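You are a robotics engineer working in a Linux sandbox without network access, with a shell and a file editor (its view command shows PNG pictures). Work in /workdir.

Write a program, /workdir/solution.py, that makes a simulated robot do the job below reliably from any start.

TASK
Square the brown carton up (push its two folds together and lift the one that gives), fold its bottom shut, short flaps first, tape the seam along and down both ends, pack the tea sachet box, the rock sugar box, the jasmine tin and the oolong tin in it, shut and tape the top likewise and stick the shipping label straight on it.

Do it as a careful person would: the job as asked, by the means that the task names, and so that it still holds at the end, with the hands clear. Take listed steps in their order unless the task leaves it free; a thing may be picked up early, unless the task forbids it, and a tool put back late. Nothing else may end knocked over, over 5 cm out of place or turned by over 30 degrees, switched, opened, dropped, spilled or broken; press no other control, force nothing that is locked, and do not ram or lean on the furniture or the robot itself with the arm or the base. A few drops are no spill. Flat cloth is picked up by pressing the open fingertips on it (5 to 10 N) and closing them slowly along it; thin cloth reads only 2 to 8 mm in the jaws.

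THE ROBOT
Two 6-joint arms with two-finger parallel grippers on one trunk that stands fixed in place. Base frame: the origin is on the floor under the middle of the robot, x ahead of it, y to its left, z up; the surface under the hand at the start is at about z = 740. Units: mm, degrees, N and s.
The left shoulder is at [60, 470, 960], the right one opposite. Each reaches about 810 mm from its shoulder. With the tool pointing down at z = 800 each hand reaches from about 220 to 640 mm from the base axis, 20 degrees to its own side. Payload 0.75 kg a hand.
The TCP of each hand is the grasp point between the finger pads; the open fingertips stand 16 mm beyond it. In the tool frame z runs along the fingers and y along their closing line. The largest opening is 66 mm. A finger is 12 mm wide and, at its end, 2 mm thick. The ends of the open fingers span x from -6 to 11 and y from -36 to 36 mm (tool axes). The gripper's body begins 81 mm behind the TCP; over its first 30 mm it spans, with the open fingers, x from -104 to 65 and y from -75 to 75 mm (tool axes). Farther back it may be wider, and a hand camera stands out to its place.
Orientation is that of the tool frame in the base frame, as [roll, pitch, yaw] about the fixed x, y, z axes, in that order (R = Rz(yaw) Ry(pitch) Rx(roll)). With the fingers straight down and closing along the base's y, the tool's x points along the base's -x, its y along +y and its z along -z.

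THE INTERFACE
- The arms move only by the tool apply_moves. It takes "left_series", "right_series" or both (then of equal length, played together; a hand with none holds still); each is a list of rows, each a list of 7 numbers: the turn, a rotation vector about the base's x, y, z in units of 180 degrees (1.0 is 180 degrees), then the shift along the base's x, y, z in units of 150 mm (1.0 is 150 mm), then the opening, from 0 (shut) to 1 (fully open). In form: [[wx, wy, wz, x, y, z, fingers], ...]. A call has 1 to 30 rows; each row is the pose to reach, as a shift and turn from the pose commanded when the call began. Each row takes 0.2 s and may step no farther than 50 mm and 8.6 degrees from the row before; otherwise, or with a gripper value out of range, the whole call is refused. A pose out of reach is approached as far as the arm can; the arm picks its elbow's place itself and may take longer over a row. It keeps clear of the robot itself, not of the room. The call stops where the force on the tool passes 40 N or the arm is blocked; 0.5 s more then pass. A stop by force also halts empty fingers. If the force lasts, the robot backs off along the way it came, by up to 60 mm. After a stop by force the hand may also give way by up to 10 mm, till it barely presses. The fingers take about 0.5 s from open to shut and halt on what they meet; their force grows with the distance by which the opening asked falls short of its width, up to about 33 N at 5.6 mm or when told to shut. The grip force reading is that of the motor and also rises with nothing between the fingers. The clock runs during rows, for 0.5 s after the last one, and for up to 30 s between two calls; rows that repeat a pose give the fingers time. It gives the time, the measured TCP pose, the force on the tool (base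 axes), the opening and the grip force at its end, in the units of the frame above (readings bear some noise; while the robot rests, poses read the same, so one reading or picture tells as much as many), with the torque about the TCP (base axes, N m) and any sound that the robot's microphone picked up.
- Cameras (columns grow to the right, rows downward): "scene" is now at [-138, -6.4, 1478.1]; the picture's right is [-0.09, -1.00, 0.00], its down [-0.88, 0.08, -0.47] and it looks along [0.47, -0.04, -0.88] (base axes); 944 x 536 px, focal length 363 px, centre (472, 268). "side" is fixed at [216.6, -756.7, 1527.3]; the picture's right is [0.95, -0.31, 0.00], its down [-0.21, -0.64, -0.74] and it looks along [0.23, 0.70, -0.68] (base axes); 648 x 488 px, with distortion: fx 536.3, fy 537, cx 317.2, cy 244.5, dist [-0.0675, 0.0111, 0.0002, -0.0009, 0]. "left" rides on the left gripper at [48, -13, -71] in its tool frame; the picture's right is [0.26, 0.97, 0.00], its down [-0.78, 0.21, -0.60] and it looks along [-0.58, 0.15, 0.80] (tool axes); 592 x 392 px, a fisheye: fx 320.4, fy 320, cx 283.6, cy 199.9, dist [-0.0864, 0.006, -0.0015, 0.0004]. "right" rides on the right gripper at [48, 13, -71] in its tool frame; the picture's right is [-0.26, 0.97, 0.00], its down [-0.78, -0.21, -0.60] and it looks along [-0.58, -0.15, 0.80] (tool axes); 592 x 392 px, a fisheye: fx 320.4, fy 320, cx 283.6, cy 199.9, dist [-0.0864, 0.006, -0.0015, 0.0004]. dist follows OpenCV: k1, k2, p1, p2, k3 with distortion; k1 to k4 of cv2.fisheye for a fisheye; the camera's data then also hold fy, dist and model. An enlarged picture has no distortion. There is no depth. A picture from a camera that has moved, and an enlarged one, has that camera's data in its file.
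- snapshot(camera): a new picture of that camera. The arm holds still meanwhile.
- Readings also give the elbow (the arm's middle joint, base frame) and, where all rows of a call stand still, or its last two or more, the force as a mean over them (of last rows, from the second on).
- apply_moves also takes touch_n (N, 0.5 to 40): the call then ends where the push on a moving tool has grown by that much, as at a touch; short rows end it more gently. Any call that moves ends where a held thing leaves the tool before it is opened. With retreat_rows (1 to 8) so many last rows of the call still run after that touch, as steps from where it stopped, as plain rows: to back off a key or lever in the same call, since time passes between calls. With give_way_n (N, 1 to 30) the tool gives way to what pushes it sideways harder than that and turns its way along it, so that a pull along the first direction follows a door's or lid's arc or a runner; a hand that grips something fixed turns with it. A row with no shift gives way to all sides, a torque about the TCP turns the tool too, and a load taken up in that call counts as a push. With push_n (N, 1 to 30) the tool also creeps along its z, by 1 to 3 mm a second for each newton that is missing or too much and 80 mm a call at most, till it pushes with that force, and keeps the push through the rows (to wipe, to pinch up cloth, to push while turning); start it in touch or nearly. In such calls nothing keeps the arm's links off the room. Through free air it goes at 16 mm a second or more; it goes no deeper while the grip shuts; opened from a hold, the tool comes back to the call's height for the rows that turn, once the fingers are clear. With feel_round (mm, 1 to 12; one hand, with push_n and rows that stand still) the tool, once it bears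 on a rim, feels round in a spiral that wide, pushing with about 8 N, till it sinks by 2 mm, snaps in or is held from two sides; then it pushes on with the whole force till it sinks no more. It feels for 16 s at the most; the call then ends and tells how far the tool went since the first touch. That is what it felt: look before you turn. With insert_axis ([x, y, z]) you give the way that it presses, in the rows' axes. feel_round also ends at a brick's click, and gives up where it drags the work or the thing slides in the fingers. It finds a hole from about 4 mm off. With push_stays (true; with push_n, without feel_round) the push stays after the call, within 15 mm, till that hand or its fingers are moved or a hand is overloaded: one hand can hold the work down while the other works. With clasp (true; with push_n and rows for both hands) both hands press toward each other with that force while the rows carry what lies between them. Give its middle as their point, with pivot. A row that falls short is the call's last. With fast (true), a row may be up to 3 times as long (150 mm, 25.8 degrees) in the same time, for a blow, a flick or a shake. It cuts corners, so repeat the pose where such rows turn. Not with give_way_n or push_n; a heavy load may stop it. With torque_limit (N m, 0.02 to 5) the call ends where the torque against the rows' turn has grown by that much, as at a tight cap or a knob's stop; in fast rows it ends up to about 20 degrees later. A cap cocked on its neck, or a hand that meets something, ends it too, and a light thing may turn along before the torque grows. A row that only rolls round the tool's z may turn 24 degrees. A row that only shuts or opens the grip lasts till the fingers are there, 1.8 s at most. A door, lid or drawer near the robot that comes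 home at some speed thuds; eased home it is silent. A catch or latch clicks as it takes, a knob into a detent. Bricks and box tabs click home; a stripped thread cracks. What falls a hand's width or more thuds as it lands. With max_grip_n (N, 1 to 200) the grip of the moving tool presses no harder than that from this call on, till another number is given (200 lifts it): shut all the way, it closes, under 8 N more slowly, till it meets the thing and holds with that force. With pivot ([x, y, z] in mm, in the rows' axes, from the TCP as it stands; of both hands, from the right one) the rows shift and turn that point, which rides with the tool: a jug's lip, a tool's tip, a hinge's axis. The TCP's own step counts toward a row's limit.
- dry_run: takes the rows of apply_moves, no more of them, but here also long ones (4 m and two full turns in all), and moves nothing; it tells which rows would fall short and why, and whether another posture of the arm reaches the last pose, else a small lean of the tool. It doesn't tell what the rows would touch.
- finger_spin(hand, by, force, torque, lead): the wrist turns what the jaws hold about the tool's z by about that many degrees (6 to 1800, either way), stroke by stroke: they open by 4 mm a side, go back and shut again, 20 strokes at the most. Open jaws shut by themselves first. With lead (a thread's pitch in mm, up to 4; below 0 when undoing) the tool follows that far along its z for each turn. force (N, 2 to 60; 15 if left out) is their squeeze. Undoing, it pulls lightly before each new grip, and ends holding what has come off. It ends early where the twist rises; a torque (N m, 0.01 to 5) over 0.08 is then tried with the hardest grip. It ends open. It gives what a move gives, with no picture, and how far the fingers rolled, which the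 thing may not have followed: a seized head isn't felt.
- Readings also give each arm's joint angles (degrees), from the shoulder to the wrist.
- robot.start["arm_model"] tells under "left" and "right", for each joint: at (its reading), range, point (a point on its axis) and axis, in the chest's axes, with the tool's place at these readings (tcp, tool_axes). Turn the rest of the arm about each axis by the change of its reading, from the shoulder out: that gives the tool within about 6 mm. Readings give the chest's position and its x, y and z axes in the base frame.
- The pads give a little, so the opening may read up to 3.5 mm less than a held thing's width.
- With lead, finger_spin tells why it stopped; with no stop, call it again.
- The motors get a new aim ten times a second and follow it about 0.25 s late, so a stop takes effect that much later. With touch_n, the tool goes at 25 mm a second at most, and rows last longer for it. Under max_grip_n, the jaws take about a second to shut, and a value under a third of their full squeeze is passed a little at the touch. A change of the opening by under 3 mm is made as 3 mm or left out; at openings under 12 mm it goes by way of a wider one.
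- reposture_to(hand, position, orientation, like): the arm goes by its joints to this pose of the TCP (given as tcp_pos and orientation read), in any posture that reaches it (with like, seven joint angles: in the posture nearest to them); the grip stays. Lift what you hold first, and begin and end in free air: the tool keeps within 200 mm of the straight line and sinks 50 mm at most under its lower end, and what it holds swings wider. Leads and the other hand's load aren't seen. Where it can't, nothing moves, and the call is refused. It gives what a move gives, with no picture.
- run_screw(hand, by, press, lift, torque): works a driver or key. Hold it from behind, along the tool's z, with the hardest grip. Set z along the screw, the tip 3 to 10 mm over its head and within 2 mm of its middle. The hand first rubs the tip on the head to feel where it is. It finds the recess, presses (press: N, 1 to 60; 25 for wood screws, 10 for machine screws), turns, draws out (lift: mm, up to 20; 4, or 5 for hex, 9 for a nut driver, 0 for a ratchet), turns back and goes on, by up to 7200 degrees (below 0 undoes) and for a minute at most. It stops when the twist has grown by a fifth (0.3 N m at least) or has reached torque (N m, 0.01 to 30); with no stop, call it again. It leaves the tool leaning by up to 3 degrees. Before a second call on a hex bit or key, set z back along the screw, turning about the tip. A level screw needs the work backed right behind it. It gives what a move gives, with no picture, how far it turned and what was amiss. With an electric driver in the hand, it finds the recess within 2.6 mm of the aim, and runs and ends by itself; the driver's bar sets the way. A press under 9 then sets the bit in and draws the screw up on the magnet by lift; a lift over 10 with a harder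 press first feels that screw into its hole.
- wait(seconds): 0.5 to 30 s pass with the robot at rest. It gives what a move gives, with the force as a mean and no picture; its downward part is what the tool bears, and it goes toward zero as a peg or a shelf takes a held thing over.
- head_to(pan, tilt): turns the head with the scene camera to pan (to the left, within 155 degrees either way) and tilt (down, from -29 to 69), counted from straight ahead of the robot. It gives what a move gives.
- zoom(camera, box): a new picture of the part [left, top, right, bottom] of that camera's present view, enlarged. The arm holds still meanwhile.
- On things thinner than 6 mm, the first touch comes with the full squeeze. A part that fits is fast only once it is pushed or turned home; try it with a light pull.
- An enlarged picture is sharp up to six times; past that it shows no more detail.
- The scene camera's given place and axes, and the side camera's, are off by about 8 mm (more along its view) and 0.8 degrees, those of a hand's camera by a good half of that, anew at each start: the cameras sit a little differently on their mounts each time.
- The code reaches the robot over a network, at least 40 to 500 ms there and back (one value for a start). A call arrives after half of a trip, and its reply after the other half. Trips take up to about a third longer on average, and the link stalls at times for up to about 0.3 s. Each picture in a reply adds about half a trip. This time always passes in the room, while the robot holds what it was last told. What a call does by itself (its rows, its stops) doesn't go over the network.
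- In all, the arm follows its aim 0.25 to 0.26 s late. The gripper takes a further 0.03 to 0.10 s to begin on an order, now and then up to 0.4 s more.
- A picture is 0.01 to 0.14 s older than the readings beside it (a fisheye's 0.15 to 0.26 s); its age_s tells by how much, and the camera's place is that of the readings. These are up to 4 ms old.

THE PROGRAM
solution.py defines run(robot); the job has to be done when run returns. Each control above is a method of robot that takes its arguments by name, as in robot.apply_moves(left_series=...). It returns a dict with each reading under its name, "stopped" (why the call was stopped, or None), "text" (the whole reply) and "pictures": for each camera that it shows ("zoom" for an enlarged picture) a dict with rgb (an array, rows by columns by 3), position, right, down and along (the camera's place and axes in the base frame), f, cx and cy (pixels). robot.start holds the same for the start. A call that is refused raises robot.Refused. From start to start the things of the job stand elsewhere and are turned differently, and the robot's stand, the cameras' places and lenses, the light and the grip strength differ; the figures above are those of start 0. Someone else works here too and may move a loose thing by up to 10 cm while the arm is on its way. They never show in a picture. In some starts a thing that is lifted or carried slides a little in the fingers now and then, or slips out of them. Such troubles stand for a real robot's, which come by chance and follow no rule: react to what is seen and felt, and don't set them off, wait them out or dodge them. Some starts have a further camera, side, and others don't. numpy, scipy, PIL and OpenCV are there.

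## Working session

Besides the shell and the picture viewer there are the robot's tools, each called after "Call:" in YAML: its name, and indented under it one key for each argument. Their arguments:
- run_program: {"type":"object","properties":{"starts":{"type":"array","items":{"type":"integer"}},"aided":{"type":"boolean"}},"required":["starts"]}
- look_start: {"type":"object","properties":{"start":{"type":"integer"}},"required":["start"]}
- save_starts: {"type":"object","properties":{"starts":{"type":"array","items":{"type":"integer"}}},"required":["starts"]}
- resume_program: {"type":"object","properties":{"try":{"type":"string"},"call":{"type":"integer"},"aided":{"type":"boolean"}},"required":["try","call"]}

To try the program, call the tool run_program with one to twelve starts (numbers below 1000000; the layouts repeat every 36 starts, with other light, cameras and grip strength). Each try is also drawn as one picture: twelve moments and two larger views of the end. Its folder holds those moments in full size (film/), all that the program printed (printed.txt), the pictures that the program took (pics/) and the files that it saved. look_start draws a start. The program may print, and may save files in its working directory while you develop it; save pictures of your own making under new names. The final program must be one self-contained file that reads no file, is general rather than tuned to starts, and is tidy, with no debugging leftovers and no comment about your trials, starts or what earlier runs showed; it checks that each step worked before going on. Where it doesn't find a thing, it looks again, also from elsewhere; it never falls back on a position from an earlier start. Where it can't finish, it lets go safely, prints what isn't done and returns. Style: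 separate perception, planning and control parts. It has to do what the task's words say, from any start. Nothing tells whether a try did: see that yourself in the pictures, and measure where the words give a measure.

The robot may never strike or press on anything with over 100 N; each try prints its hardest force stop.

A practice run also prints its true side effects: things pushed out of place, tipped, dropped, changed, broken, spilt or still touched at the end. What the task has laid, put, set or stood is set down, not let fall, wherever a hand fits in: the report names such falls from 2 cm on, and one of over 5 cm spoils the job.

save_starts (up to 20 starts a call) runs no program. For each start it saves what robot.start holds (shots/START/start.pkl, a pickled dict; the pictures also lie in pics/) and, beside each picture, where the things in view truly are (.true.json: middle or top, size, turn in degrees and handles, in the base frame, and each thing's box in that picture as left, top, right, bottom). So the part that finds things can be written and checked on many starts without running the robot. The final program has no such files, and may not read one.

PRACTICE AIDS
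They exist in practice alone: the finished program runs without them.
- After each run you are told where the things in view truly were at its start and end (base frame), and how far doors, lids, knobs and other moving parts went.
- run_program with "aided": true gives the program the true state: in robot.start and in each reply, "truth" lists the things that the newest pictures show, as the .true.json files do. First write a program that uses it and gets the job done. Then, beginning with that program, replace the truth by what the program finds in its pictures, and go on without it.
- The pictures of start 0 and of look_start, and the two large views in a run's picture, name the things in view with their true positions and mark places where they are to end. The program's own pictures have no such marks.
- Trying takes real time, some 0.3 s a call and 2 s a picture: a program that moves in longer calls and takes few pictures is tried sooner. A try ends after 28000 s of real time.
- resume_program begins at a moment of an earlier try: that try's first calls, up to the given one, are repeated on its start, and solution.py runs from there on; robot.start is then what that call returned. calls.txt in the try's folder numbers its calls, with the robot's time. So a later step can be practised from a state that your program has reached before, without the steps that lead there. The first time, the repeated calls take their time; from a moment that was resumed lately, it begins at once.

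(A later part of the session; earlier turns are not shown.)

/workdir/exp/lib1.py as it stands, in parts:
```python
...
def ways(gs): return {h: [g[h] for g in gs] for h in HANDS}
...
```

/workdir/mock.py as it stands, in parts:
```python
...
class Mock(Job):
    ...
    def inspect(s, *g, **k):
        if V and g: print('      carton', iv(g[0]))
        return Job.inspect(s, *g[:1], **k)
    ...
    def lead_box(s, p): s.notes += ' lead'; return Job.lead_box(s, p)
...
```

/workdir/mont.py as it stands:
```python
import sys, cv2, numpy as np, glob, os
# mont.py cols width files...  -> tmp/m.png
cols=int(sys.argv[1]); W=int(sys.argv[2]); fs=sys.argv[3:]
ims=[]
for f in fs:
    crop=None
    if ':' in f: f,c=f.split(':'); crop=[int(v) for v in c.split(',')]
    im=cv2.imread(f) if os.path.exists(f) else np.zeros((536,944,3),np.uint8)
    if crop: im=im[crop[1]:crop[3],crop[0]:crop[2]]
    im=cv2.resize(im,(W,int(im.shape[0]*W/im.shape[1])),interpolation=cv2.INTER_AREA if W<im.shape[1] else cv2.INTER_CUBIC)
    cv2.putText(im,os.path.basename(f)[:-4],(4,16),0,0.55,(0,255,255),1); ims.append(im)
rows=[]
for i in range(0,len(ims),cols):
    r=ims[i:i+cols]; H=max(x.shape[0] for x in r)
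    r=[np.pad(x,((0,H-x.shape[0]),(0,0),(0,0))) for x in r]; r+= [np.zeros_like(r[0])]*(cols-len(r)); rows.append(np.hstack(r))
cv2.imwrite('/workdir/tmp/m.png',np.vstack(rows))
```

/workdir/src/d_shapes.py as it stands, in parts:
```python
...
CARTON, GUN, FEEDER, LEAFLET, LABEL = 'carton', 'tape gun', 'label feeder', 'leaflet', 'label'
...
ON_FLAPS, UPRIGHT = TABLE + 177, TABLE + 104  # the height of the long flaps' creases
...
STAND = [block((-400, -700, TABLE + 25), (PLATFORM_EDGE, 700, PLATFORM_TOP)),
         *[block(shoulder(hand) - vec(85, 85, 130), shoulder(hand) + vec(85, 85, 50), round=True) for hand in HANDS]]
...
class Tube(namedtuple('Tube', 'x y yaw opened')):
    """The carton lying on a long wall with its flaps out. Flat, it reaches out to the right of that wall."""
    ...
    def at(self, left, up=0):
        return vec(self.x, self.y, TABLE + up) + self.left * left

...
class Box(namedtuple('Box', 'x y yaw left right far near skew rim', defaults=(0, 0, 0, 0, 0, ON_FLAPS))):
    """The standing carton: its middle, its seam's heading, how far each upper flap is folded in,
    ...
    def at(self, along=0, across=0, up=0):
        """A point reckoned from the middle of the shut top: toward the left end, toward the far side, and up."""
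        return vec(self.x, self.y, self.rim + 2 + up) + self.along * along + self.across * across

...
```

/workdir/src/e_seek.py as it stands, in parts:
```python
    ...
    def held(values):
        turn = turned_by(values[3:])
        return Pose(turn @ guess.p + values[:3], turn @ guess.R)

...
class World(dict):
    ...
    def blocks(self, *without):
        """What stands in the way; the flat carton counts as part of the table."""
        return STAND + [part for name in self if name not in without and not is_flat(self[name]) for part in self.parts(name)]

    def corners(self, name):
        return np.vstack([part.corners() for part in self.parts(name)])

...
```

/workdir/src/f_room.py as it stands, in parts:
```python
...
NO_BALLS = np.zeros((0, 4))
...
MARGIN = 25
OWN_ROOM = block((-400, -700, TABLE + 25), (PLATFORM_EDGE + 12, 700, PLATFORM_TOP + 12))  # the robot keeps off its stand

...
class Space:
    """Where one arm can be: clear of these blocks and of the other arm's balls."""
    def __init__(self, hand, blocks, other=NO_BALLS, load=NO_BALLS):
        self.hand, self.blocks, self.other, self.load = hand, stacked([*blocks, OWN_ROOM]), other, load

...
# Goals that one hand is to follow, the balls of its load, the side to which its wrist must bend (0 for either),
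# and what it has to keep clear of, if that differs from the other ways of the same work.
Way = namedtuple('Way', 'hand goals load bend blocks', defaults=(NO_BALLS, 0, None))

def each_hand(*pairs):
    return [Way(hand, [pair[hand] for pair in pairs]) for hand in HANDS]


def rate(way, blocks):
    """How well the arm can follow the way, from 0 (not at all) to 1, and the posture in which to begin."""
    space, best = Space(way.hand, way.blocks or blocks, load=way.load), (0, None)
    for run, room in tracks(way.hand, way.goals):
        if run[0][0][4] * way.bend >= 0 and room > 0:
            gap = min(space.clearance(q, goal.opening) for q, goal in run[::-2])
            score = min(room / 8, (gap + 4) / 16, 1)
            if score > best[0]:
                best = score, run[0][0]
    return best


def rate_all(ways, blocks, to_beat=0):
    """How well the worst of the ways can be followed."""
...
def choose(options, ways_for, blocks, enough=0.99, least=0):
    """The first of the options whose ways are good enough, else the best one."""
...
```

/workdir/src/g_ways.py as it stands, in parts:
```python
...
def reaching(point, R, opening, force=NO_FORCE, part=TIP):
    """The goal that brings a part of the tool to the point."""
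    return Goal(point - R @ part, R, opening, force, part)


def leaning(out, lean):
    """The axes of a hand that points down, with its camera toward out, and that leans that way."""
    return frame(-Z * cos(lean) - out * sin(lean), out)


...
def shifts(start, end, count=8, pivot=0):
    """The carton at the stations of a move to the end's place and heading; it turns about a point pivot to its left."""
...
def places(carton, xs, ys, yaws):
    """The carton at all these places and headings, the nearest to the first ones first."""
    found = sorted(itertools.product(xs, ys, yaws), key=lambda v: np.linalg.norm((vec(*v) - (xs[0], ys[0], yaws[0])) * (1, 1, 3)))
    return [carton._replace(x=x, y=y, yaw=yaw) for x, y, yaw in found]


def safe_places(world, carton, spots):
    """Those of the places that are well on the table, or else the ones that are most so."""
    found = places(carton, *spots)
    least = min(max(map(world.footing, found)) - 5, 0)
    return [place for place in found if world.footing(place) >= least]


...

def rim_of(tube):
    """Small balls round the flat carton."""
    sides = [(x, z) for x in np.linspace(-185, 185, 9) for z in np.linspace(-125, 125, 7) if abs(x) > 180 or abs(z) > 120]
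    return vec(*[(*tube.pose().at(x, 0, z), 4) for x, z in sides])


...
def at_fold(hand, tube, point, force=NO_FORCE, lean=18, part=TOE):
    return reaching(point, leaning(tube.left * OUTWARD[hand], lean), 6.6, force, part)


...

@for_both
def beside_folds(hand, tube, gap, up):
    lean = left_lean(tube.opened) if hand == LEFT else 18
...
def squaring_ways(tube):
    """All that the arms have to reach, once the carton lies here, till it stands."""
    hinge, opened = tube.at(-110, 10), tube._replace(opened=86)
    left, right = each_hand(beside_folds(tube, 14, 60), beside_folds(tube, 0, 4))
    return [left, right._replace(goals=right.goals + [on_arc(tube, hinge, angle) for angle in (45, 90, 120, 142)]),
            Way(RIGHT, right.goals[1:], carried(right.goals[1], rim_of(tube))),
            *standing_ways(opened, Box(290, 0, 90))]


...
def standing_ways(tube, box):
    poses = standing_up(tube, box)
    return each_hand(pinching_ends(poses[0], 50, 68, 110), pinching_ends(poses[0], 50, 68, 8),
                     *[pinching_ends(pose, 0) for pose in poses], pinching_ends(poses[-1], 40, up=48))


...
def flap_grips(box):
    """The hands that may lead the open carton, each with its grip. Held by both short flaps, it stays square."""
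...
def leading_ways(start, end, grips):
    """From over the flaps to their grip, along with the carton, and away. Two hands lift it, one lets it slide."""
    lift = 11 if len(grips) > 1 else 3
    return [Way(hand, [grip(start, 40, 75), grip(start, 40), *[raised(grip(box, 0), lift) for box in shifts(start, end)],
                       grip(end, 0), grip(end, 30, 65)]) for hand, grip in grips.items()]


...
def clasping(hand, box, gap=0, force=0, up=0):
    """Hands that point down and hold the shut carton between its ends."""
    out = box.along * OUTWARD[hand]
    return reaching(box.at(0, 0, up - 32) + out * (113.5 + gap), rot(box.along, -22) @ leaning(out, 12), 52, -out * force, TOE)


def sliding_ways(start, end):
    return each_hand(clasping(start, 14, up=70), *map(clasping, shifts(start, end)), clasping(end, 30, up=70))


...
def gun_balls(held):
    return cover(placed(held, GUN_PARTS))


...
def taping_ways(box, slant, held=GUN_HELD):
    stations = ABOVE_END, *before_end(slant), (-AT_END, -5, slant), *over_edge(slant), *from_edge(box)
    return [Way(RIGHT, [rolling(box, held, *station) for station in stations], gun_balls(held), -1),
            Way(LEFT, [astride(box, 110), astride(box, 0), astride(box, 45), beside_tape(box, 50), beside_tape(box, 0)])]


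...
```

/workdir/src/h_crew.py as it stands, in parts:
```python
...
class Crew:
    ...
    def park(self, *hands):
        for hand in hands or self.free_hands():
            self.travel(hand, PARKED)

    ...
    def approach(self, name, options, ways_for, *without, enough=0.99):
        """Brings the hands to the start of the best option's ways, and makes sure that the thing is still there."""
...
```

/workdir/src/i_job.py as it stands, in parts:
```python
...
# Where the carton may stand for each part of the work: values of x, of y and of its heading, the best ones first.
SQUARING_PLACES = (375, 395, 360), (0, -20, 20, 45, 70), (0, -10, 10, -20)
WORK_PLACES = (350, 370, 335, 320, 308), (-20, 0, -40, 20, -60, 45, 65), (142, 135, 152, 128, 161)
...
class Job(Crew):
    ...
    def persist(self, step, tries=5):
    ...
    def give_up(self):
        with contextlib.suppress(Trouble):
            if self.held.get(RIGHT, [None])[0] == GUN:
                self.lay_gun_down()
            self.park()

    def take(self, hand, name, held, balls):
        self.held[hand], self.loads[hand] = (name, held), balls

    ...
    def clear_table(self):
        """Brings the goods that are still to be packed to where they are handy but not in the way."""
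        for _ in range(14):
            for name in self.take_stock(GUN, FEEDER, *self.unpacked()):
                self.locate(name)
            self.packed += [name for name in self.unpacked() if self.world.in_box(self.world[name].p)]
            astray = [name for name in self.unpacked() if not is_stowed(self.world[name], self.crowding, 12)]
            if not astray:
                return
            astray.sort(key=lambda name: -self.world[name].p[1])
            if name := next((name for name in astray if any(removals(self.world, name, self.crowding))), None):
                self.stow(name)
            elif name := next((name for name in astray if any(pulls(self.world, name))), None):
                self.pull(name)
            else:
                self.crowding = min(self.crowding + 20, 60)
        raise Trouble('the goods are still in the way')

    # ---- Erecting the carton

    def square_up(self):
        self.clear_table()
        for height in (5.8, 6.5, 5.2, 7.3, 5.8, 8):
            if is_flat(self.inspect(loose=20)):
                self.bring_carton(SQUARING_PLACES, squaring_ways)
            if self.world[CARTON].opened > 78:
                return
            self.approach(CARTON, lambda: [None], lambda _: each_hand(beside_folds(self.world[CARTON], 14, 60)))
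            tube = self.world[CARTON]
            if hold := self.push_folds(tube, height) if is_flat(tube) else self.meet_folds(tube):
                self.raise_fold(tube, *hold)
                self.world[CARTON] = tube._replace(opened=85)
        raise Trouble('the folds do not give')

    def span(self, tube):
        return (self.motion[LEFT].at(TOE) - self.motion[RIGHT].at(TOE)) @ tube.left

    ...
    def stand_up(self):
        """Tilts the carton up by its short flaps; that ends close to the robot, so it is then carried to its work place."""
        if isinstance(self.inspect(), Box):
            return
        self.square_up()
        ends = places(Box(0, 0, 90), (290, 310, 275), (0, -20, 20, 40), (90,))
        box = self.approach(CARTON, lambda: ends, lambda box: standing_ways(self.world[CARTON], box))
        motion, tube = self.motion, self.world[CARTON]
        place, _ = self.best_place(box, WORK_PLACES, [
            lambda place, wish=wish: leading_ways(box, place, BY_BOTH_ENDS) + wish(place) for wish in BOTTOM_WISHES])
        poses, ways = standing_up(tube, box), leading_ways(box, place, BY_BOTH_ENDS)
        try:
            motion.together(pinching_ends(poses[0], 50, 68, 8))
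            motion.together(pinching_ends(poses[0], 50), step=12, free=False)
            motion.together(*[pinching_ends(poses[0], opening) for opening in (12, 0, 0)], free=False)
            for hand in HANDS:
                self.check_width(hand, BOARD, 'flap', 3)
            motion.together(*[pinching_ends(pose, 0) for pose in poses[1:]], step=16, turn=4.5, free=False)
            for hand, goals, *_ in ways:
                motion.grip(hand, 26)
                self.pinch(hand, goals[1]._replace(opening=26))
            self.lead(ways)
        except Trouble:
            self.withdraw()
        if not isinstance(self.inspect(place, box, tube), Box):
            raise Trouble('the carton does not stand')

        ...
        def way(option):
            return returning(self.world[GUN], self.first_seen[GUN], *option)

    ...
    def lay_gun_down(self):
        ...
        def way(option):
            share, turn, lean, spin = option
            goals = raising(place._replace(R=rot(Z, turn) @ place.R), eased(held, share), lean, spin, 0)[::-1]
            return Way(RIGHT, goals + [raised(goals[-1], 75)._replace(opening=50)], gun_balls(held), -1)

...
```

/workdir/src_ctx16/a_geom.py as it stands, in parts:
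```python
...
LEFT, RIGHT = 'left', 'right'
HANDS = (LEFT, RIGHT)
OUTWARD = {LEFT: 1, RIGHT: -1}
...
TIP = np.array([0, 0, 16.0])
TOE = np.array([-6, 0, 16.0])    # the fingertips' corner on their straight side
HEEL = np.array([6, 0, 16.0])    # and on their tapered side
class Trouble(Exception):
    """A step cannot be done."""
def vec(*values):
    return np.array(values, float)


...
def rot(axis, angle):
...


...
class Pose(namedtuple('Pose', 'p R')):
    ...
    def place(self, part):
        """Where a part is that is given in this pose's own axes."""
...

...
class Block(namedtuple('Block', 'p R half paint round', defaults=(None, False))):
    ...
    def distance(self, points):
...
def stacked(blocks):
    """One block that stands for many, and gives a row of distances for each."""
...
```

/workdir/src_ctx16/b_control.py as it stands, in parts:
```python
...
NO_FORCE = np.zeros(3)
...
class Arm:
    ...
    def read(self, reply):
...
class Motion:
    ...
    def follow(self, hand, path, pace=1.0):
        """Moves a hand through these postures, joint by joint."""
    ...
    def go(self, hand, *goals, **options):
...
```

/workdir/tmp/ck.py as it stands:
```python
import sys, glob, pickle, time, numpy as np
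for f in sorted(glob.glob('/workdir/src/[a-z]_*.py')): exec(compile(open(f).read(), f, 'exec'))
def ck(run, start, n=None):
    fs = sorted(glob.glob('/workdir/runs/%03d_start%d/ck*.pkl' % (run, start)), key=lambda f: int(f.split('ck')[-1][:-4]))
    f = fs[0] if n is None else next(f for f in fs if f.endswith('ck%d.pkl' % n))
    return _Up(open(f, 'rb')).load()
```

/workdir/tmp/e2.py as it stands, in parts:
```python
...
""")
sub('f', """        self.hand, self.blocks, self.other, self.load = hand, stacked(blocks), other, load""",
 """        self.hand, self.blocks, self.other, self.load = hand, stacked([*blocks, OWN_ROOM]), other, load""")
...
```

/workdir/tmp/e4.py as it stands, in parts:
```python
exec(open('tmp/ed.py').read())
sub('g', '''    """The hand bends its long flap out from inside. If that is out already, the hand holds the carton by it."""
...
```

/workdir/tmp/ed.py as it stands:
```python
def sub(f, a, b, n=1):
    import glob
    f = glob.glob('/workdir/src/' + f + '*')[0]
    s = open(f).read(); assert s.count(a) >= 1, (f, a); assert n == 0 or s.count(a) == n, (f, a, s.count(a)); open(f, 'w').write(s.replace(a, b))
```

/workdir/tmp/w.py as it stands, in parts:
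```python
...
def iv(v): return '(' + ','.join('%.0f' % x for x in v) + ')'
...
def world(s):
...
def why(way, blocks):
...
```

```bash
cd /workdir; grep "\[2\(2[7-9]\|3[0-9]\)\]" runs/100_start34/moves.txt | cut -c1-170; echo; grep "raise_fold" runs/100_start14/moves.txt | cut -c1-170; tail -4 runs/100_start34/sq.txt | cut -c1-200; sed -n '/^class Tube/,/^def is_flat/p' src/d_shapes.py | head -40; ls runs/100_start34/film; grep -n "^23[0-7] " runs/100_start34/calls.txt
```

```text
  [230] raise_fold<square_up | l p(384,114,749) miss(2,3,2) r1 F(2,0,3) w6.8 | r p(380,-128,896) miss(3,-5,0) r1 F(-4,-4,0) w5.6
  [231] raise_fold<square_up | r p(380,-113,893) miss(2,6,5) r2 F(-6,-12,16) w6.2
  [232] raise_fold<square_up | l p(383,167,755) miss(0,-1,1) r0 F(2,-2,-3) w6.8
  [233] raise_fold<square_up | l p(385,187,906) miss(-2,-0,0) r1 F(-0,0,-2) w6.8
  [234] raise_fold<square_up | r p(376,-5,816) miss(2,15,25) r4 F(-3,-5,2) w5.6
  [236] raise_fold<square_up | r p(383,-118,908) miss(-0,-2,-2) r0 F(4,3,-0) w5.6
  [237] raise_fold<square_up | r p(384,-119,970) miss(-1,-1,-4) r0 F(0,0,-2) w5.6

  [393] raise_fold<square_up | l p(387,127,746) miss(4,-0,3) r1 F(0,2,5) w7.4 | r p(376,-119,895) miss(4,-4,2) r1 F(-3,-4,0) w5.7
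  [394] raise_fold<square_up | r p(377,-101,894) miss(3,4,5) r1 F(-2,-4,12) w5.5
  [395] raise_fold<square_up | l p(391,178,752) miss(2,-2,2) r1 F(2,-2,-3) w7.6
  [396] raise_fold<square_up | l p(393,197,903) miss(-0,-1,1) r0 F(-1,-0,-3) w7.6
  [397] raise_fold<square_up | r p(386,9,833) miss(-2,12,8) r2 F(-3,-8,14) w5.7
  [399] raise_fold<square_up | r p(379,-109,907) miss(0,-1,0) r0 F(4,4,-0) w5.7
  [400] raise_fold<square_up | r p(381,-111,966) miss(-1,1,0) r0 F(0,-0,-3) w5.7
[226] push_ ff16 R13.0/10.4 L6.8 gap363.8 miss-0.7 FR(-14,-3) FL(16,-2)
[227] push_ ff24 R13.9/10.4 L7.4 gap363.5 miss-0.6 FR(-23,-1) FL(25,-1)
[228] push_ ff28 R14.2/10.4 L7.6 gap363.5 miss-0.4 FR(-27,-3) FL(28,-2)
[229] push_ ff28 R73.0/51.7 L8.6 gap347.8 miss-9.8 FR(-27,8) FL(29,-3)
class Tube(namedtuple('Tube', 'x y yaw opened')):
    """The carton lying on a long wall with its flaps out. Flat, it reaches out to the right of that wall."""

    @property
    def left(self):
        return toward(self.yaw + 90)

    def at(self, left, up=0):
        return vec(self.x, self.y, TABLE + up) + self.left * left

    def folds(self):
        return {LEFT: self.at(110), RIGHT: self.at(-110 - 150 * cos(self.opened), 150 * sin(self.opened))}

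    def pose(self):
        """Its middle, with x to the left, y up and z from the bottom flaps to the top ones."""
        return Pose(self.at(-75 * cos(self.opened), BOARD + 75 * sin(self.opened)), frame(toward(self.yaw), self.left))

    def blocks(self):
        lean = -self.left * cos(self.opened) + Z * sin(self.opened)
        corners = [self.at(110, BOARD), self.at(-110, BOARD)]
        corners += [corners[1] + 150 * lean, corners[0] + 150 * lean]
        parts = []
        for a, b in zip(corners, corners[1:] + corners[:1]):
            inset, out = 2 * unit(b - a), np.cross(toward(self.yaw), unit(b - a)) * BOARD / 2
            parts.append(panel(a + inset + out, b - inset + out, toward(self.yaw), WALL / 2 + FLAP))
        return parts


def is_flat(thing):
00_0s.png
01_23s.png
02_74s.png
03_109s.png
04_138s.png
05_183s.png
06_282s.png
07_352s.png
08_443s.png
09_554s.png
10_772s.png
11_892s.png
230:230 554.1 s apply_moves
231:231 555.7 s apply_moves
232:232 558.2 s apply_moves
233:233 560.2 s apply_moves
234:234 564.6 s apply_moves
235:235 568.3 s wait
236:236 573.5 s apply_moves
237:237 574.9 s apply_moves
```

```bash
cd /workdir; cat tmp/w.py | head -40; cat > tmp/t2.py <<'E'
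exec(open('tmp/w.py').read()); exec(open('tmp/ck.py').read().split("def ck")[1].join(["def ck",""]))
import glob,pickle
J=ck(100,3,189)[0]; W=J.world
print({k:iv(v.p) if hasattr(v,'p') else iv(vec(*v)) for k,v in W.items()})
B=W.blocks(CARTON)
for t in (W[CARTON], W[CARTON]._replace(y=50), W[CARTON]._replace(x=385,y=60), W[CARTON]._replace(x=385,y=20)):
    print(t,[round(rate(w,B)[0],2) for w in standing_ways(t,Box(290,0,90))],[round(rate(w,B)[0],2) for w in standing_ways(t,Box(310,0,90))])
for w in standing_ways(W[CARTON],Box(290,0,90)): why(w,B)
E
OMP_NUM_THREADS=1 python3 tmp/t2.py 2>&1 | cut -c1-260
```

```text
import sys, glob, pickle, time, numpy as np
for f in sorted(glob.glob('/workdir/src/[a-y]_*.py')): exec(compile(open(f).read(), f, 'exec'))
np.set_printoptions(precision=0, suppress=True, linewidth=200)
def iv(v): return '(' + ','.join('%.0f' % x for x in v) + ')'
WORLDS = pickle.load(open('/workdir/tmp/worlds.pkl', 'rb'))
def world(s):
    w = WORLDS[s]
    return World({LEAFLET: Block(*w['leaf']) if w['leaf'] else Block(vec(770, 40, 843), frame(vec(-cos(30), 0, sin(30)), Z), vec(145, 250, 60)), GUN: lying(*w['gun'], 769), FEEDER: lying(*w['feeder'])}, w['table'])
def why(way, blocks):
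    out = []
    sp = Space(way.hand, blocks, load=way.load)
    for run, room in tracks(way.hand, way.goals):
        if run[0][0][4] * way.bend < 0: continue
        gaps = [sp.clearance(q, g.opening) for q, g in run]; k = int(np.argmin(gaps)); b = arm_balls(way.hand, run[k][0], run[k][1].opening, way.load)
        who = int(np.argmin([(p.distance(b[:, :3]) - b[:, 3]).min() for p in blocks]))
        out.append('room %.0f gap %.0f@%d/%d blk%d' % (room, gaps[k], k, len(run), who))
    return way.hand[0] + ': ' + (' | '.join(out) or 'no track')
Traceback (most recent call last):
  File "/workdir/tmp/t2.py", line 3, in <module>
    J=ck(100,3,189)[0]; W=J.world
      ~~^^^^^^^^^^^
  File "<string>", line 4, in ck
NameError: name '_Up' is not defined
```

```bash
cd /workdir; cat > tmp/wk.py <<'E'
exec(open('/workdir/tmp/ck.py').read())
exec(open('/workdir/tmp/w.py').read().split("\n",2)[2])
E
cat > tmp/t2.py <<'E'
exec(open('tmp/wk.py').read())
J=ck(100,3,189)[0]; W=J.world
print({k:iv(v.p) if hasattr(v,'p') else iv(vec(*v)) for k,v in W.items()})
B=W.blocks(CARTON); print([iv(b.p) for b in B])
for t in (W[CARTON], W[CARTON]._replace(y=50), W[CARTON]._replace(x=385,y=60), W[CARTON]._replace(x=385,y=20)):
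    print(iv(t),[[round(rate(w,B)[0],2) for w in standing_ways(t,Box(x,y,90))] for x,y in((290,0),(310,0),(310,40))])
for w in standing_ways(W[CARTON],Box(290,0,90)): print(why(w,B))
E
OMP_NUM_THREADS=1 python3 tmp/t2.py 2>&1 | cut -c1-330
```

```text
{'leaflet': '(721,-23,843)', 'tape gun': '(466,-462,769)', 'label feeder': '(451,-278,740)', 'carton': '(410,89,341,88)', 'tea sachet box': '(427,406,761)', 'rock sugar box': '(523,214,758)', 'jasmine tin': '(336,404,761)', 'oolong tin': '(512,312,761)'}
['(-118,0,799)', '(60,470,920)', '(60,-470,920)', '(721,-23,843)', '(503,-448,769)', '(382,-491,769)', '(613,-495,769)', '(480,-286,776)', '(451,-278,815)', '(427,406,761)', '(523,214,758)', '(336,404,761)', '(512,312,761)']
(410,89,341,88) [[0, 0], [0, 0], [0, 0]]
(410,50,341,88) [[np.float64(0.47), 0], [0, 0], [np.float64(0.38), 0]]
(385,60,341,88) [[np.float64(0.08), 0], [0, 0], [np.float64(0.08), 0]]
(385,20,341,88) [[np.float64(0.29), 0], [0, 0], [np.float64(0.29), 0]]
l: room -3 gap 6@6/36 blk0
r: room 4 gap -4@9/36 blk0
```

```bash
cd /workdir; cat > tmp/e5.py <<'E'
exec(open('tmp/ed.py').read())
sub('f', "stacked([*blocks, OWN_ROOM]), other", "stacked(blocks), other")
sub('f', """# and what it has to keep clear of, if that differs from the other ways of the same work.
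Way = namedtuple('Way', 'hand goals load bend blocks', defaults=(NO_BALLS, 0, None))""",
"""# whether it needs a wide berth of the robot's stand, and what is in its way, if that differs from the other ways.
Way = namedtuple('Way', 'hand goals load bend wary blocks', defaults=(NO_BALLS, 0, False, None))""")
sub('f', "Space(way.hand, way.blocks or blocks, load=way.load)", "Space(way.hand, (way.blocks or blocks) + [OWN_ROOM] * way.wary, load=way.load)")
sub('f', "PLATFORM_TOP + 12))  # the robot keeps off its stand", "PLATFORM_TOP + 12))")
sub('g', "for station in stations], gun_balls(held), -1),", "for station in stations], gun_balls(held), -1, wary=True),")
sub('g', "    return each_hand(clasping(start, 14, up=70), *map(clasping, shifts(start, end)), clasping(end, 30, up=70))",
"""    pairs = clasping(start, 14, up=70), clasping(start, 14), *map(clasping, shifts(start, end)), clasping(end, 30, up=70)
    return [way._replace(wary=True) for way in each_hand(*pairs)]""")
E
python3 tmp/e5.py; cat > tmp/t2.py <<'E'
exec(open('tmp/wk.py').read())
B=list(STAND)
for yaw in (0,-10,-20,10):
  for x in (365,385,410):
    print(yaw,x,' '.join('%4.2f'%max(rate_all(standing_ways(Tube(x,y,yaw,88),Box(bx,by,90)),B) for bx,by in((290,0),(310,0),(290,40),(275,0))) for y in (-20,10,40,65,90,120)))
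E
OMP_NUM_THREADS=1 python3 tmp/t2.py 2>&1 | cut -c1-330
```

```text
0 365 0.74 0.74 0.74 0.74 0.74 0.74
0 385 0.77 0.77 0.77 0.77 0.77 0.77
0 410 0.77 0.77 0.77 0.77 0.77 0.77
-10 365 0.74 0.74 0.74 0.74 0.19 0.00
-10 385 0.74 0.74 0.74 0.74 0.25 0.00
-10 410 0.77 0.77 0.77 0.77 0.38 0.00
-20 365 0.65 0.65 0.35 0.00 0.00 0.00
-20 385 0.74 0.74 0.47 0.00 0.00 0.00
-20 410 0.77 0.77 0.69 0.11 0.00 0.00
10 365 0.74 0.74 0.74 0.74 0.74 0.74
10 385 0.74 0.74 0.74 0.74 0.74 0.74
10 410 0.77 0.77 0.77 0.77 0.77 0.77
```

```bash
cd /workdir; sed -n '/^== 7 /,$p' runs/100_start20/log.txt | cut -c1-190 | sed 's/ BBF:.*//' | grep -v "see carton\|see tape\|see label" | head -30; grep -i "fall\|fell\|drop" runs/100_start20/printed.txt | head -3; python3 mont.py 2 560 $(ls runs/100_start20/trouble*.png | head -2) $(ls runs/100_start1/trouble*.png | head -2)
```

```text
== 7 open its top wide done, ck 724, t 0 cpu 14
   !! [780] heard: thud
   !! [780] STOP stopped in row 23 (left hand): the held thing left the tool; the commanded pose is now the measured one
  [780] TROUBLE stopped in row 23 (left hand): the held thing left the tool; the commanded pose is now the measured  @ persist:2169 pack:2547 put_in:2566 begin:2017 travel:2004
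  [780]  | l p(504,202,1028) miss(0,0,0) r0 F(1,-0,0) w26.0 | r p(318,-108,872) miss(0,0,0) r0 F(-0,-1,1) w2.5
  [794] see rock suga NONE 0.00/0 n3 
  [795] see rock suga NONE 0.00/0 n1 
  [798] see rock suga NONE 0.00/0 n3 
  [805] see rock suga NONE 0.00/0 n3 
  [806] see rock suga NONE 0.00/0 n1 
  [810] see rock suga NONE 0.00/0 n3 
  [817] see rock suga NONE 0.00/0 n3 
  [818] see rock suga NONE 0.00/0 n1 
  [821] see rock suga NONE 0.00/0 n3 
  [828] see rock suga NONE 0.00/0 n3 
  [829] see rock suga NONE 0.00/0 n1 
  [833] see rock suga NONE 0.00/0 n3 
  [840] see rock suga NONE 0.00/0 n3 
  [841] see rock suga NONE 0.00/0 n1 
  [844] see rock suga NONE 0.00/0 n3 
  [851] see rock suga NONE 0.00/0 n3 
  [852] see rock suga NONE 0.00/0 n1 
  [855] see rock suga NONE 0.00/0 n3 
  [862] see rock suga NONE 0.00/0 n3 
  [863] see rock suga NONE 0.00/0 n1 
  [867] see rock suga NONE 0.00/0 n3 
  [874] see rock suga NONE 0.00/0 n3 
  [875] see rock suga NONE 0.00/0 n1 
  [878] see rock suga NONE 0.00/0 n3 
  [885] see rock suga NONE 0.00/0 n3 
```

View /workdir/tmp/m.png

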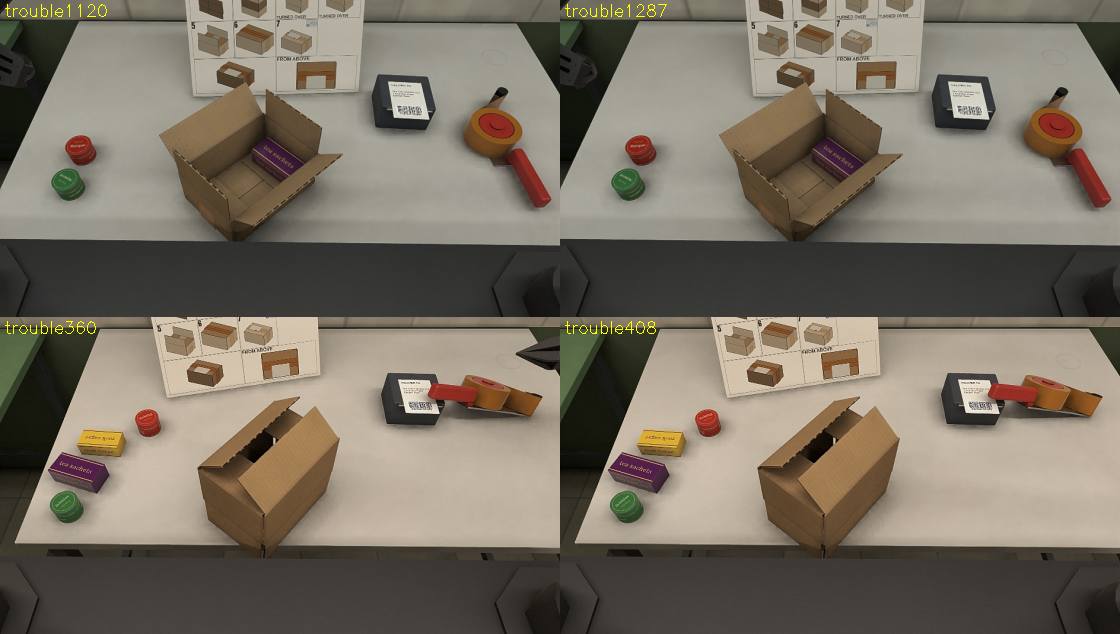

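```bash
cd /workdir; cat > tmp/e6.py <<'E'
exec(open('tmp/ed.py').read())
sub('d', """    def folds(self):
""", """    def slid(self, left):
        x, y, _ = self.at(left)
        return self._replace(x=x, y=y)

    def folds(self):
""")
sub('g', '''    """All that the arms have to reach, once the carton lies here, till it stands."""
    hinge, opened = tube.at(-110, 10), tube._replace(opened=86)
''', '''    """All that the arms have to reach, once the carton lies here, till it stands. It slides left as it is opened."""
    hinge, opened = tube.at(-110, 10), tube.slid(65)._replace(opened=86)
''')
sub('g', '''@for_both
def pinching_ends(''', '''def nudging(tube, by):
    """The open left hand pushes the opened carton to the right by the foot of its wall."""
    goals = [at_fold(LEFT, tube, tube.at(left, up), lean=55)._replace(opening=60)
             for left, up in ((150, 70), (135, 14), (113 - by, 14), (140 - by, 20), (165 - by, 90))]
    return Way(LEFT, goals)


@for_both
def pinching_ends(''')
sub('i', '''            if self.world[CARTON].opened > 78:
                return
''', '''            elif self.world[CARTON].y > 80:
                self.nudge_back()
            if self.world[CARTON].opened > 78:
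                return
''')
sub('i', '''    def span(self, tube):
''', '''    def nudge_back(self):
        """Pushes the opened carton back to the right, if it has slid too far for what is to follow."""
        tube = self.world[CARTON]
        ways_for = squaring_ways if tube.opened <= 78 else partial(standing_ways, box=STANDING_PLACES[0])
        if by := choose(range(0, 210, 30), lambda by: ways_for(tube.slid(-by)), self.world.blocks(CARTON), 0.3):
            self.approach(CARTON, lambda: [None], lambda _: [nudging(self.world[CARTON], by)])
            self.motion.go(LEFT, *nudging(self.world[CARTON], by).goals[1:], step=10)
            self.inspect(self.world[CARTON].slid(-by))

    def span(self, tube):
''')
sub('i', '''        ends = places(Box(0, 0, 90), (290, 310, 275), (0, -20, 20, 40), (90,))
        box = self.approach(CARTON, lambda: ends, lambda box: standing_ways(self.world[CARTON], box))
''', '''        box = self.approach(CARTON, lambda: STANDING_PLACES, lambda box: standing_ways(self.world[CARTON], box))
''')
sub('g', '''            *standing_ways(opened, Box(290, 0, 90))]
''', '''            *standing_ways(opened, STANDING_PLACES[0])]
''')
sub('g', '''def rim_of(tube):
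''', '''STANDING_PLACES = places(Box(0, 0, 90), (290, 310, 275), (0, -20, 20, 40), (90,))


def rim_of(tube):
''')
sub('i', "SQUARING_PLACES = (375, 395, 360), (0, -20, 20, 45, 70), (0, -10, 10, -20)", "SQUARING_PLACES = (375, 395, 360), (0, -20, 20, 45, 70), (0, 10, -10, -20)")
sub('i', '''            else:
                self.crowding = min(self.crowding + 20, 60)
        raise Trouble('the goods are still in the way')
''', '''            elif isinstance(carton := self.world[CARTON], Box) and self.make_room(carton, astray[0]):
                continue
            else:
                self.crowding = min(self.crowding + 20, 60)
        raise Trouble('the goods are still in the way')

    def make_room(self, box, name):
        """Takes the carton away from one of the goods that has fallen beside it. Says whether it did."""
        def gap(place):
            return stacked(place.blocks()).distance(self.world.corners(name)).min()

        free = sorted(safe_places(self.world, box, (*WORK_PLACES[:2], [box.yaw])), key=gap, reverse=True)
        free = [place for place in free if gap(place) > gap(box) + 20]
        if gap(box) > 130 or not free:
            return False
        self.inspect(self.lead_box(choose(free, lambda place: leading_ways(box, place, flap_grips(box)[0]),
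                                          self.world.blocks(CARTON, *self.packed), 0.5)))
        return True
''')
sub('i', '''        with contextlib.suppress(Trouble):
            if self.held.get(RIGHT, [None])[0] == GUN:
                self.lay_gun_down()
            self.park()
''', '''        if self.held.get(RIGHT, [None])[0] == GUN:
            with contextlib.suppress(Trouble):
                self.persist(self.lay_gun_down, 2)
        with contextlib.suppress(Trouble):
            self.park()
''')
E
python3 tmp/e6.py; grep -n "raise_fold\|opened=" mock.py | cut -c1-220; sed -n 1,12p mock.py | cut -c1-200; grep -n "def play" -A42 src/z_dev.py | cut -c1-200
```

```text
"""kinematic dry run of the job with perfect perception: python3 mock.py starts(comma/all) [-v]"""
import sys, glob, pickle, time, traceback, numpy as np
for f in sorted(glob.glob('/workdir/src/[a-y]_*.py')): exec(compile(open(f).read(), f, 'exec'))
np.set_printoptions(precision=0, suppress=True, linewidth=200)
V = '-v' in sys.argv; LAST = next((int(a[2:]) for a in sys.argv if a.startswith('-l')), 99)
EDGE = next((int(a[2:]) for a in sys.argv if a.startswith('-e')), 0)
def iv(v): return '(' + ','.join('%.0f' % x for x in v) + ')'
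WORLDS = pickle.load(open('/workdir/tmp/worlds.pkl', 'rb'))
class Refused(Exception): pass
class Robot:
    Refused = Refused
    def __init__(s): s.start = pickle.load(open('/workdir/shots/0/start.pkl', 'rb')); s.rows = s.calls = 0
148:def play(robot, src=None, last=99, verb='', tries=4):
149-    VERB.update(verb.split()); first = begin(robot, src)
150-    for index, (name, step) in list(enumerate(JOB.steps()))[first:last + 1]:
151-        t0 = time.process_time()
152-        try: JOB.persist(step, tries)
153-        except Trouble as e: print('GAVE UP', name, e); return False
154-        except Exception: traceback.print_exc(file=sys.stdout); return False
155-        keep(index + 1); print('== %d %s done, ck %d, t %.0f cpu %.0f' % (index, name, SPY.n, SPY.last.get('time_s', 0), time.process_time() - t0))
156-    return True
157-def sidepic(p, r=90, name=None):
158-    global SIDECAM
159-    if 'SIDECAM' not in globals(): SIDECAM = SPY.snapshot(camera='side')['pictures']['side']
160-    c = SIDECAM; d = p - vec(*c['position']); z = d @ vec(*c['along']); u, v = c['cx'] + c['f'] * (d @ vec(*c['right'])) / z, c['cy'] + c['f'] * (d @ vec(*c['down'])) / z; k = c['f'] * r / z
161-    rgb = SPY.zoom(camera='side', box=[u - k * 1.2, v - k, u + k * 1.2, v + k])['pictures']['zoom']['rgb']; cv2.imwrite((name or 'side%d' % SPY.n) + '.png', np.asarray(rgb)[..., ::-1])
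162-
163-def _pf(self, r, tube, height): print('  [%d] push h%.1f %s' % (SPY.n, height, 'OK' if r else 'slipped'))
164-wrapm(Job, 'push_folds', _pf)
165-_best = Job.best_place
166-def best_place(self, carton, spots, wishes):
167-    t0 = time.process_time(); place, wish = _best(self, carton, spots, wishes)
168-    print('  [%d] place %s wish %d/%d rate %.2f footing %.0f cpu %.0f' % (SPY.n, iv(place[:3]), list(wishes).index(wish), len(wishes), rate_all(wish(place), self.world.blocks(CARTON, *self.packed)
169-Job.best_place = best_place
170-_st = Job.start_tape
171-def start_tape(self, box, slant): print('  [%d] slant %d' % (SPY.n, slant)); return _st(self, box, slant)
172-Job.start_tape = start_tape
173-def _cc(self, r): savepic('packed%d' % SPY.n, self.close_pictures(CARTON)[0].view)
174-wrapm(Job, 'check_contents', _cc)
```

```bash
cd /workdir; grep -n "Job\.\|class \|def " mock.py | cut -c1-170 | sed -n 3,40p; grep -n "Tube\|85" mock.py | cut -c1-200
```

```text
10:class Robot:
12:    def __init__(s): s.start = pickle.load(open('/workdir/shots/0/start.pkl', 'rb')); s.rows = s.calls = 0
13:    def __getattr__(s, name):
14:        def f(**kw):
19:def move(self, ways, step=28, turn=5.5, free=True, **k):
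37:class Mock(Job):
38:    def survey(s):
42:    def note(s, *a, **k): return True
43:    def close_pictures(s, *a): return [None]
44:    def wide_pictures(s): return []
45:    def inspect(s, *g, **k):
47:        return Job.inspect(s, *g[:1], **k)
48:    def check_width(s, *a, **k): pass
49:    def check_contents(s): pass
50:    def span(s, tube): return 362
51:    def close_on_folds(s, tube, height): s.motion.together(beside_folds(tube, 10, 15)); s.motion.together(beside_folds(tube, 0, 3)); return tube.folds()
52:    def best_place(s, carton, spots, wishes):
53:        place, wish = Job.best_place(s, carton, spots, wishes); r = rate_all(wish(place), s.world.blocks(CARTON, *s.packed))
55:    def start_tape(s, box, slant): s.notes += ' S%d' % slant; return Job.start_tape(s, box, slant)
56:    def lead_box(s, p): s.notes += ' lead'; return Job.lead_box(s, p)
57:    def slide_box(s, p): s.notes += ' slide'; return Job.slide_box(s, p)
58:    def gauge_gun(s): return s.held[RIGHT][1]
59:    def __getattr__(s, n): raise AttributeError(n)
60:    def put_down(s, hand, goal):
61:        n = s.held[hand][0]; Job.put_down(s, hand, goal)
40:        s.world = World({LEAFLET: Block(*w['leaf']) if w['leaf'] else Block(vec(770, 40, 843), frame(vec(-cos(30), 0, sin(30)), Z), vec(145, 250, 60)), GUN: lying(*w['gun'], 769), FEEDER: lying(*w[
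```

```bash
cd /workdir; python3 - <<'E'
exec(open('tmp/ed.py').read())
sub('i', "self.world[CARTON] = tube._replace(opened=85)", "self.world[CARTON] = tube.slid(SQUARING_SLIDE)._replace(opened=85)")
sub('g', '''till it stands. It slides left as it is opened."""
    hinge, opened = tube.at(-110, 10), tube.slid(65)._replace(opened=86)''', '''till it stands."""
    hinge, opened = tube.at(-110, 10), tube.slid(SQUARING_SLIDE)._replace(opened=86)''')
sub('g', "STANDING_PLACES = places(", "SQUARING_SLIDE = 62  # how far the carton slides to the left as it is opened\nSTANDING_PLACES = places(")
E
export OMP_NUM_THREADS=1; (python3 mock.py 3,23,35 > tmp/ma.txt 2>&1 &  python3 mock.py 30,34,26 > tmp/mb.txt 2>&1; wait); cut -c1-420 tmp/ma.txt tmp/mb.txt
```

```text
3 ok calls 580 rows 6743 cpu 89 shut_bottom/arms:-0 splay/arms:-8 shut_top/arms:-1  square(360,70,0)!0.4 stand_(350,-20,142) S150 turn_o(330,45,78)!0.4 turn_o(330,-20,85)!0.5 slide splay(340,25,134) lead shut_t(350,-20,142) lead S150
23 ok calls 582 rows 6791 cpu 119 shut_bottom/arms:-0 splay/arms:-8 shut_top/arms:-1  square(375,0,0)!0.5 stand_(335,-20,135) S150 turn_o(350,-20,90)!0.8 turn_o(350,-20,85) slide splay(340,25,134) lead shut_t(350,65,142)1!0.6 lead tape(320,-40,128) S134
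35 FAIL label: the carton does not come along @ label:677 take_label:697 bring_carton:310 calls 539 rows 6377 cpu 93 shut_bottom/arms:-0 splay/arms:-8 shut_top/arms:-1  square(375,0,0)!0.5 stand_(350,-20,152) S142 turn_o(350,-20,90) turn_o(350,-20,85) slide splay(340,25,134) lead shut_t(370,0,152)!0.7 lead S142 label(310,40,142)!0.6 slide slide slide slide slide slide slide
30 ok calls 625 rows 7461 cpu 108 shut_bottom/arms:-0 splay/arms:-8 shut_top/arms:-1  square(360,0,0)!0.5 stand_(308,-20,135) S142 turn_o(350,-20,90) turn_o(350,-20,85) slide splay(340,25,134) lead shut_t(350,-20,142)2 lead tape(320,-40,128)!0.6 slide S134
34 ok calls 607 rows 7015 cpu 83 shut_bottom/arms:-0 splay/arms:-8 shut_top/arms:-1  square(375,0,0)!0.5 stand_(350,-20,142) S150 turn_o(350,-20,90) turn_o(350,-20,85) slide splay(340,25,134) lead shut_t(370,-20,142) lead S142
26 ok calls 582 rows 6885 cpu 116 shut_bottom/arms:-0 splay/arms:-8 shut_top/arms:-1  square(375,0,0)!0.5 stand_(320,-20,135) S142 turn_o(350,-20,90) turn_o(350,-20,85) slide splay(340,25,134) lead shut_t(350,-20,142)2 lead tape(320,-40,128) slide S150
```

```bash
cd /workdir; cat > tmp/t3.py <<'E'
exec(open('tmp/wk.py').read())
def cl(hand, box, gap, up, tilt, op, lean, depth):
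    out = box.along * OUTWARD[hand]
    return reaching(box.at(0, 0, up - depth) + out * (113.5 + gap), rot(box.along, tilt) @ leaning(out, lean), op, NO_FORCE, TOE)
PL=[(310,40,142),(330,39,152),(310,-40,128),(320,-60,135),(335,65,160),(350,-20,142),(310,0,152),(370,-20,142),(350,-20,90)]
for opt in [(-22,52,12,32),(0,52,12,32),(22,52,12,32),(-22,52,2,28),(0,52,2,28),(-22,36,4,26),(0,36,4,26),(-40,40,4,26)]:
    print(opt,' '.join('%.1f/%.1f'%tuple(rate(Way(h,[cl(h,b,14,70,*opt),cl(h,b,14,0,*opt),cl(h,b,0,0,*opt),cl(h,b,22,70,*opt)],wary=True),list(STAND))[0] for h in HANDS) for b in [Box(*p)._replace(rim=UPRIGHT) for p in PL]))
print(TOE,HEEL,TIP)
E
OMP_NUM_THREADS=1 python3 tmp/t3.py
```

```text
(-22, 52, 12, 32) 0.0/1.0 0.1/1.0 0.0/1.0 0.0/1.0 0.3/0.7 1.0/1.0 0.0/1.0 1.0/1.0 1.0/1.0
(0, 52, 12, 32) 0.2/1.0 0.8/0.0 1.0/1.0 1.0/1.0 0.9/0.0 1.0/1.0 0.0/1.0 1.0/1.0 1.0/1.0
(22, 52, 12, 32) 0.6/0.0 1.0/0.0 1.0/1.0 1.0/1.0 1.0/0.0 1.0/0.0 0.1/0.0 1.0/0.0 1.0/1.0
(-22, 52, 2, 28) 0.0/1.0 0.6/1.0 0.5/1.0 0.6/1.0 0.8/1.0 1.0/1.0 0.0/1.0 1.0/1.0 1.0/1.0
(0, 52, 2, 28) 0.4/1.0 1.0/0.0 1.0/1.0 1.0/1.0 1.0/0.0 1.0/1.0 0.0/1.0 1.0/1.0 1.0/1.0
(-22, 36, 4, 26) 0.1/1.0 0.9/1.0 0.8/1.0 0.9/1.0 1.0/1.0 1.0/1.0 0.0/1.0 1.0/1.0 1.0/1.0
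(0, 36, 4, 26) 0.7/1.0 1.0/0.0 1.0/1.0 1.0/1.0 1.0/0.0 1.0/1.0 0.2/1.0 1.0/1.0 1.0/1.0
(-40, 40, 4, 26) 0.0/0.5 0.0/1.0 0.0/0.0 0.0/0.5 0.0/1.0 0.0/0.8 0.0/1.0 0.8/1.0 1.0/1.0
[-6.  0. 16.] [ 6.  0. 16.] [ 0.  0. 16.]
```

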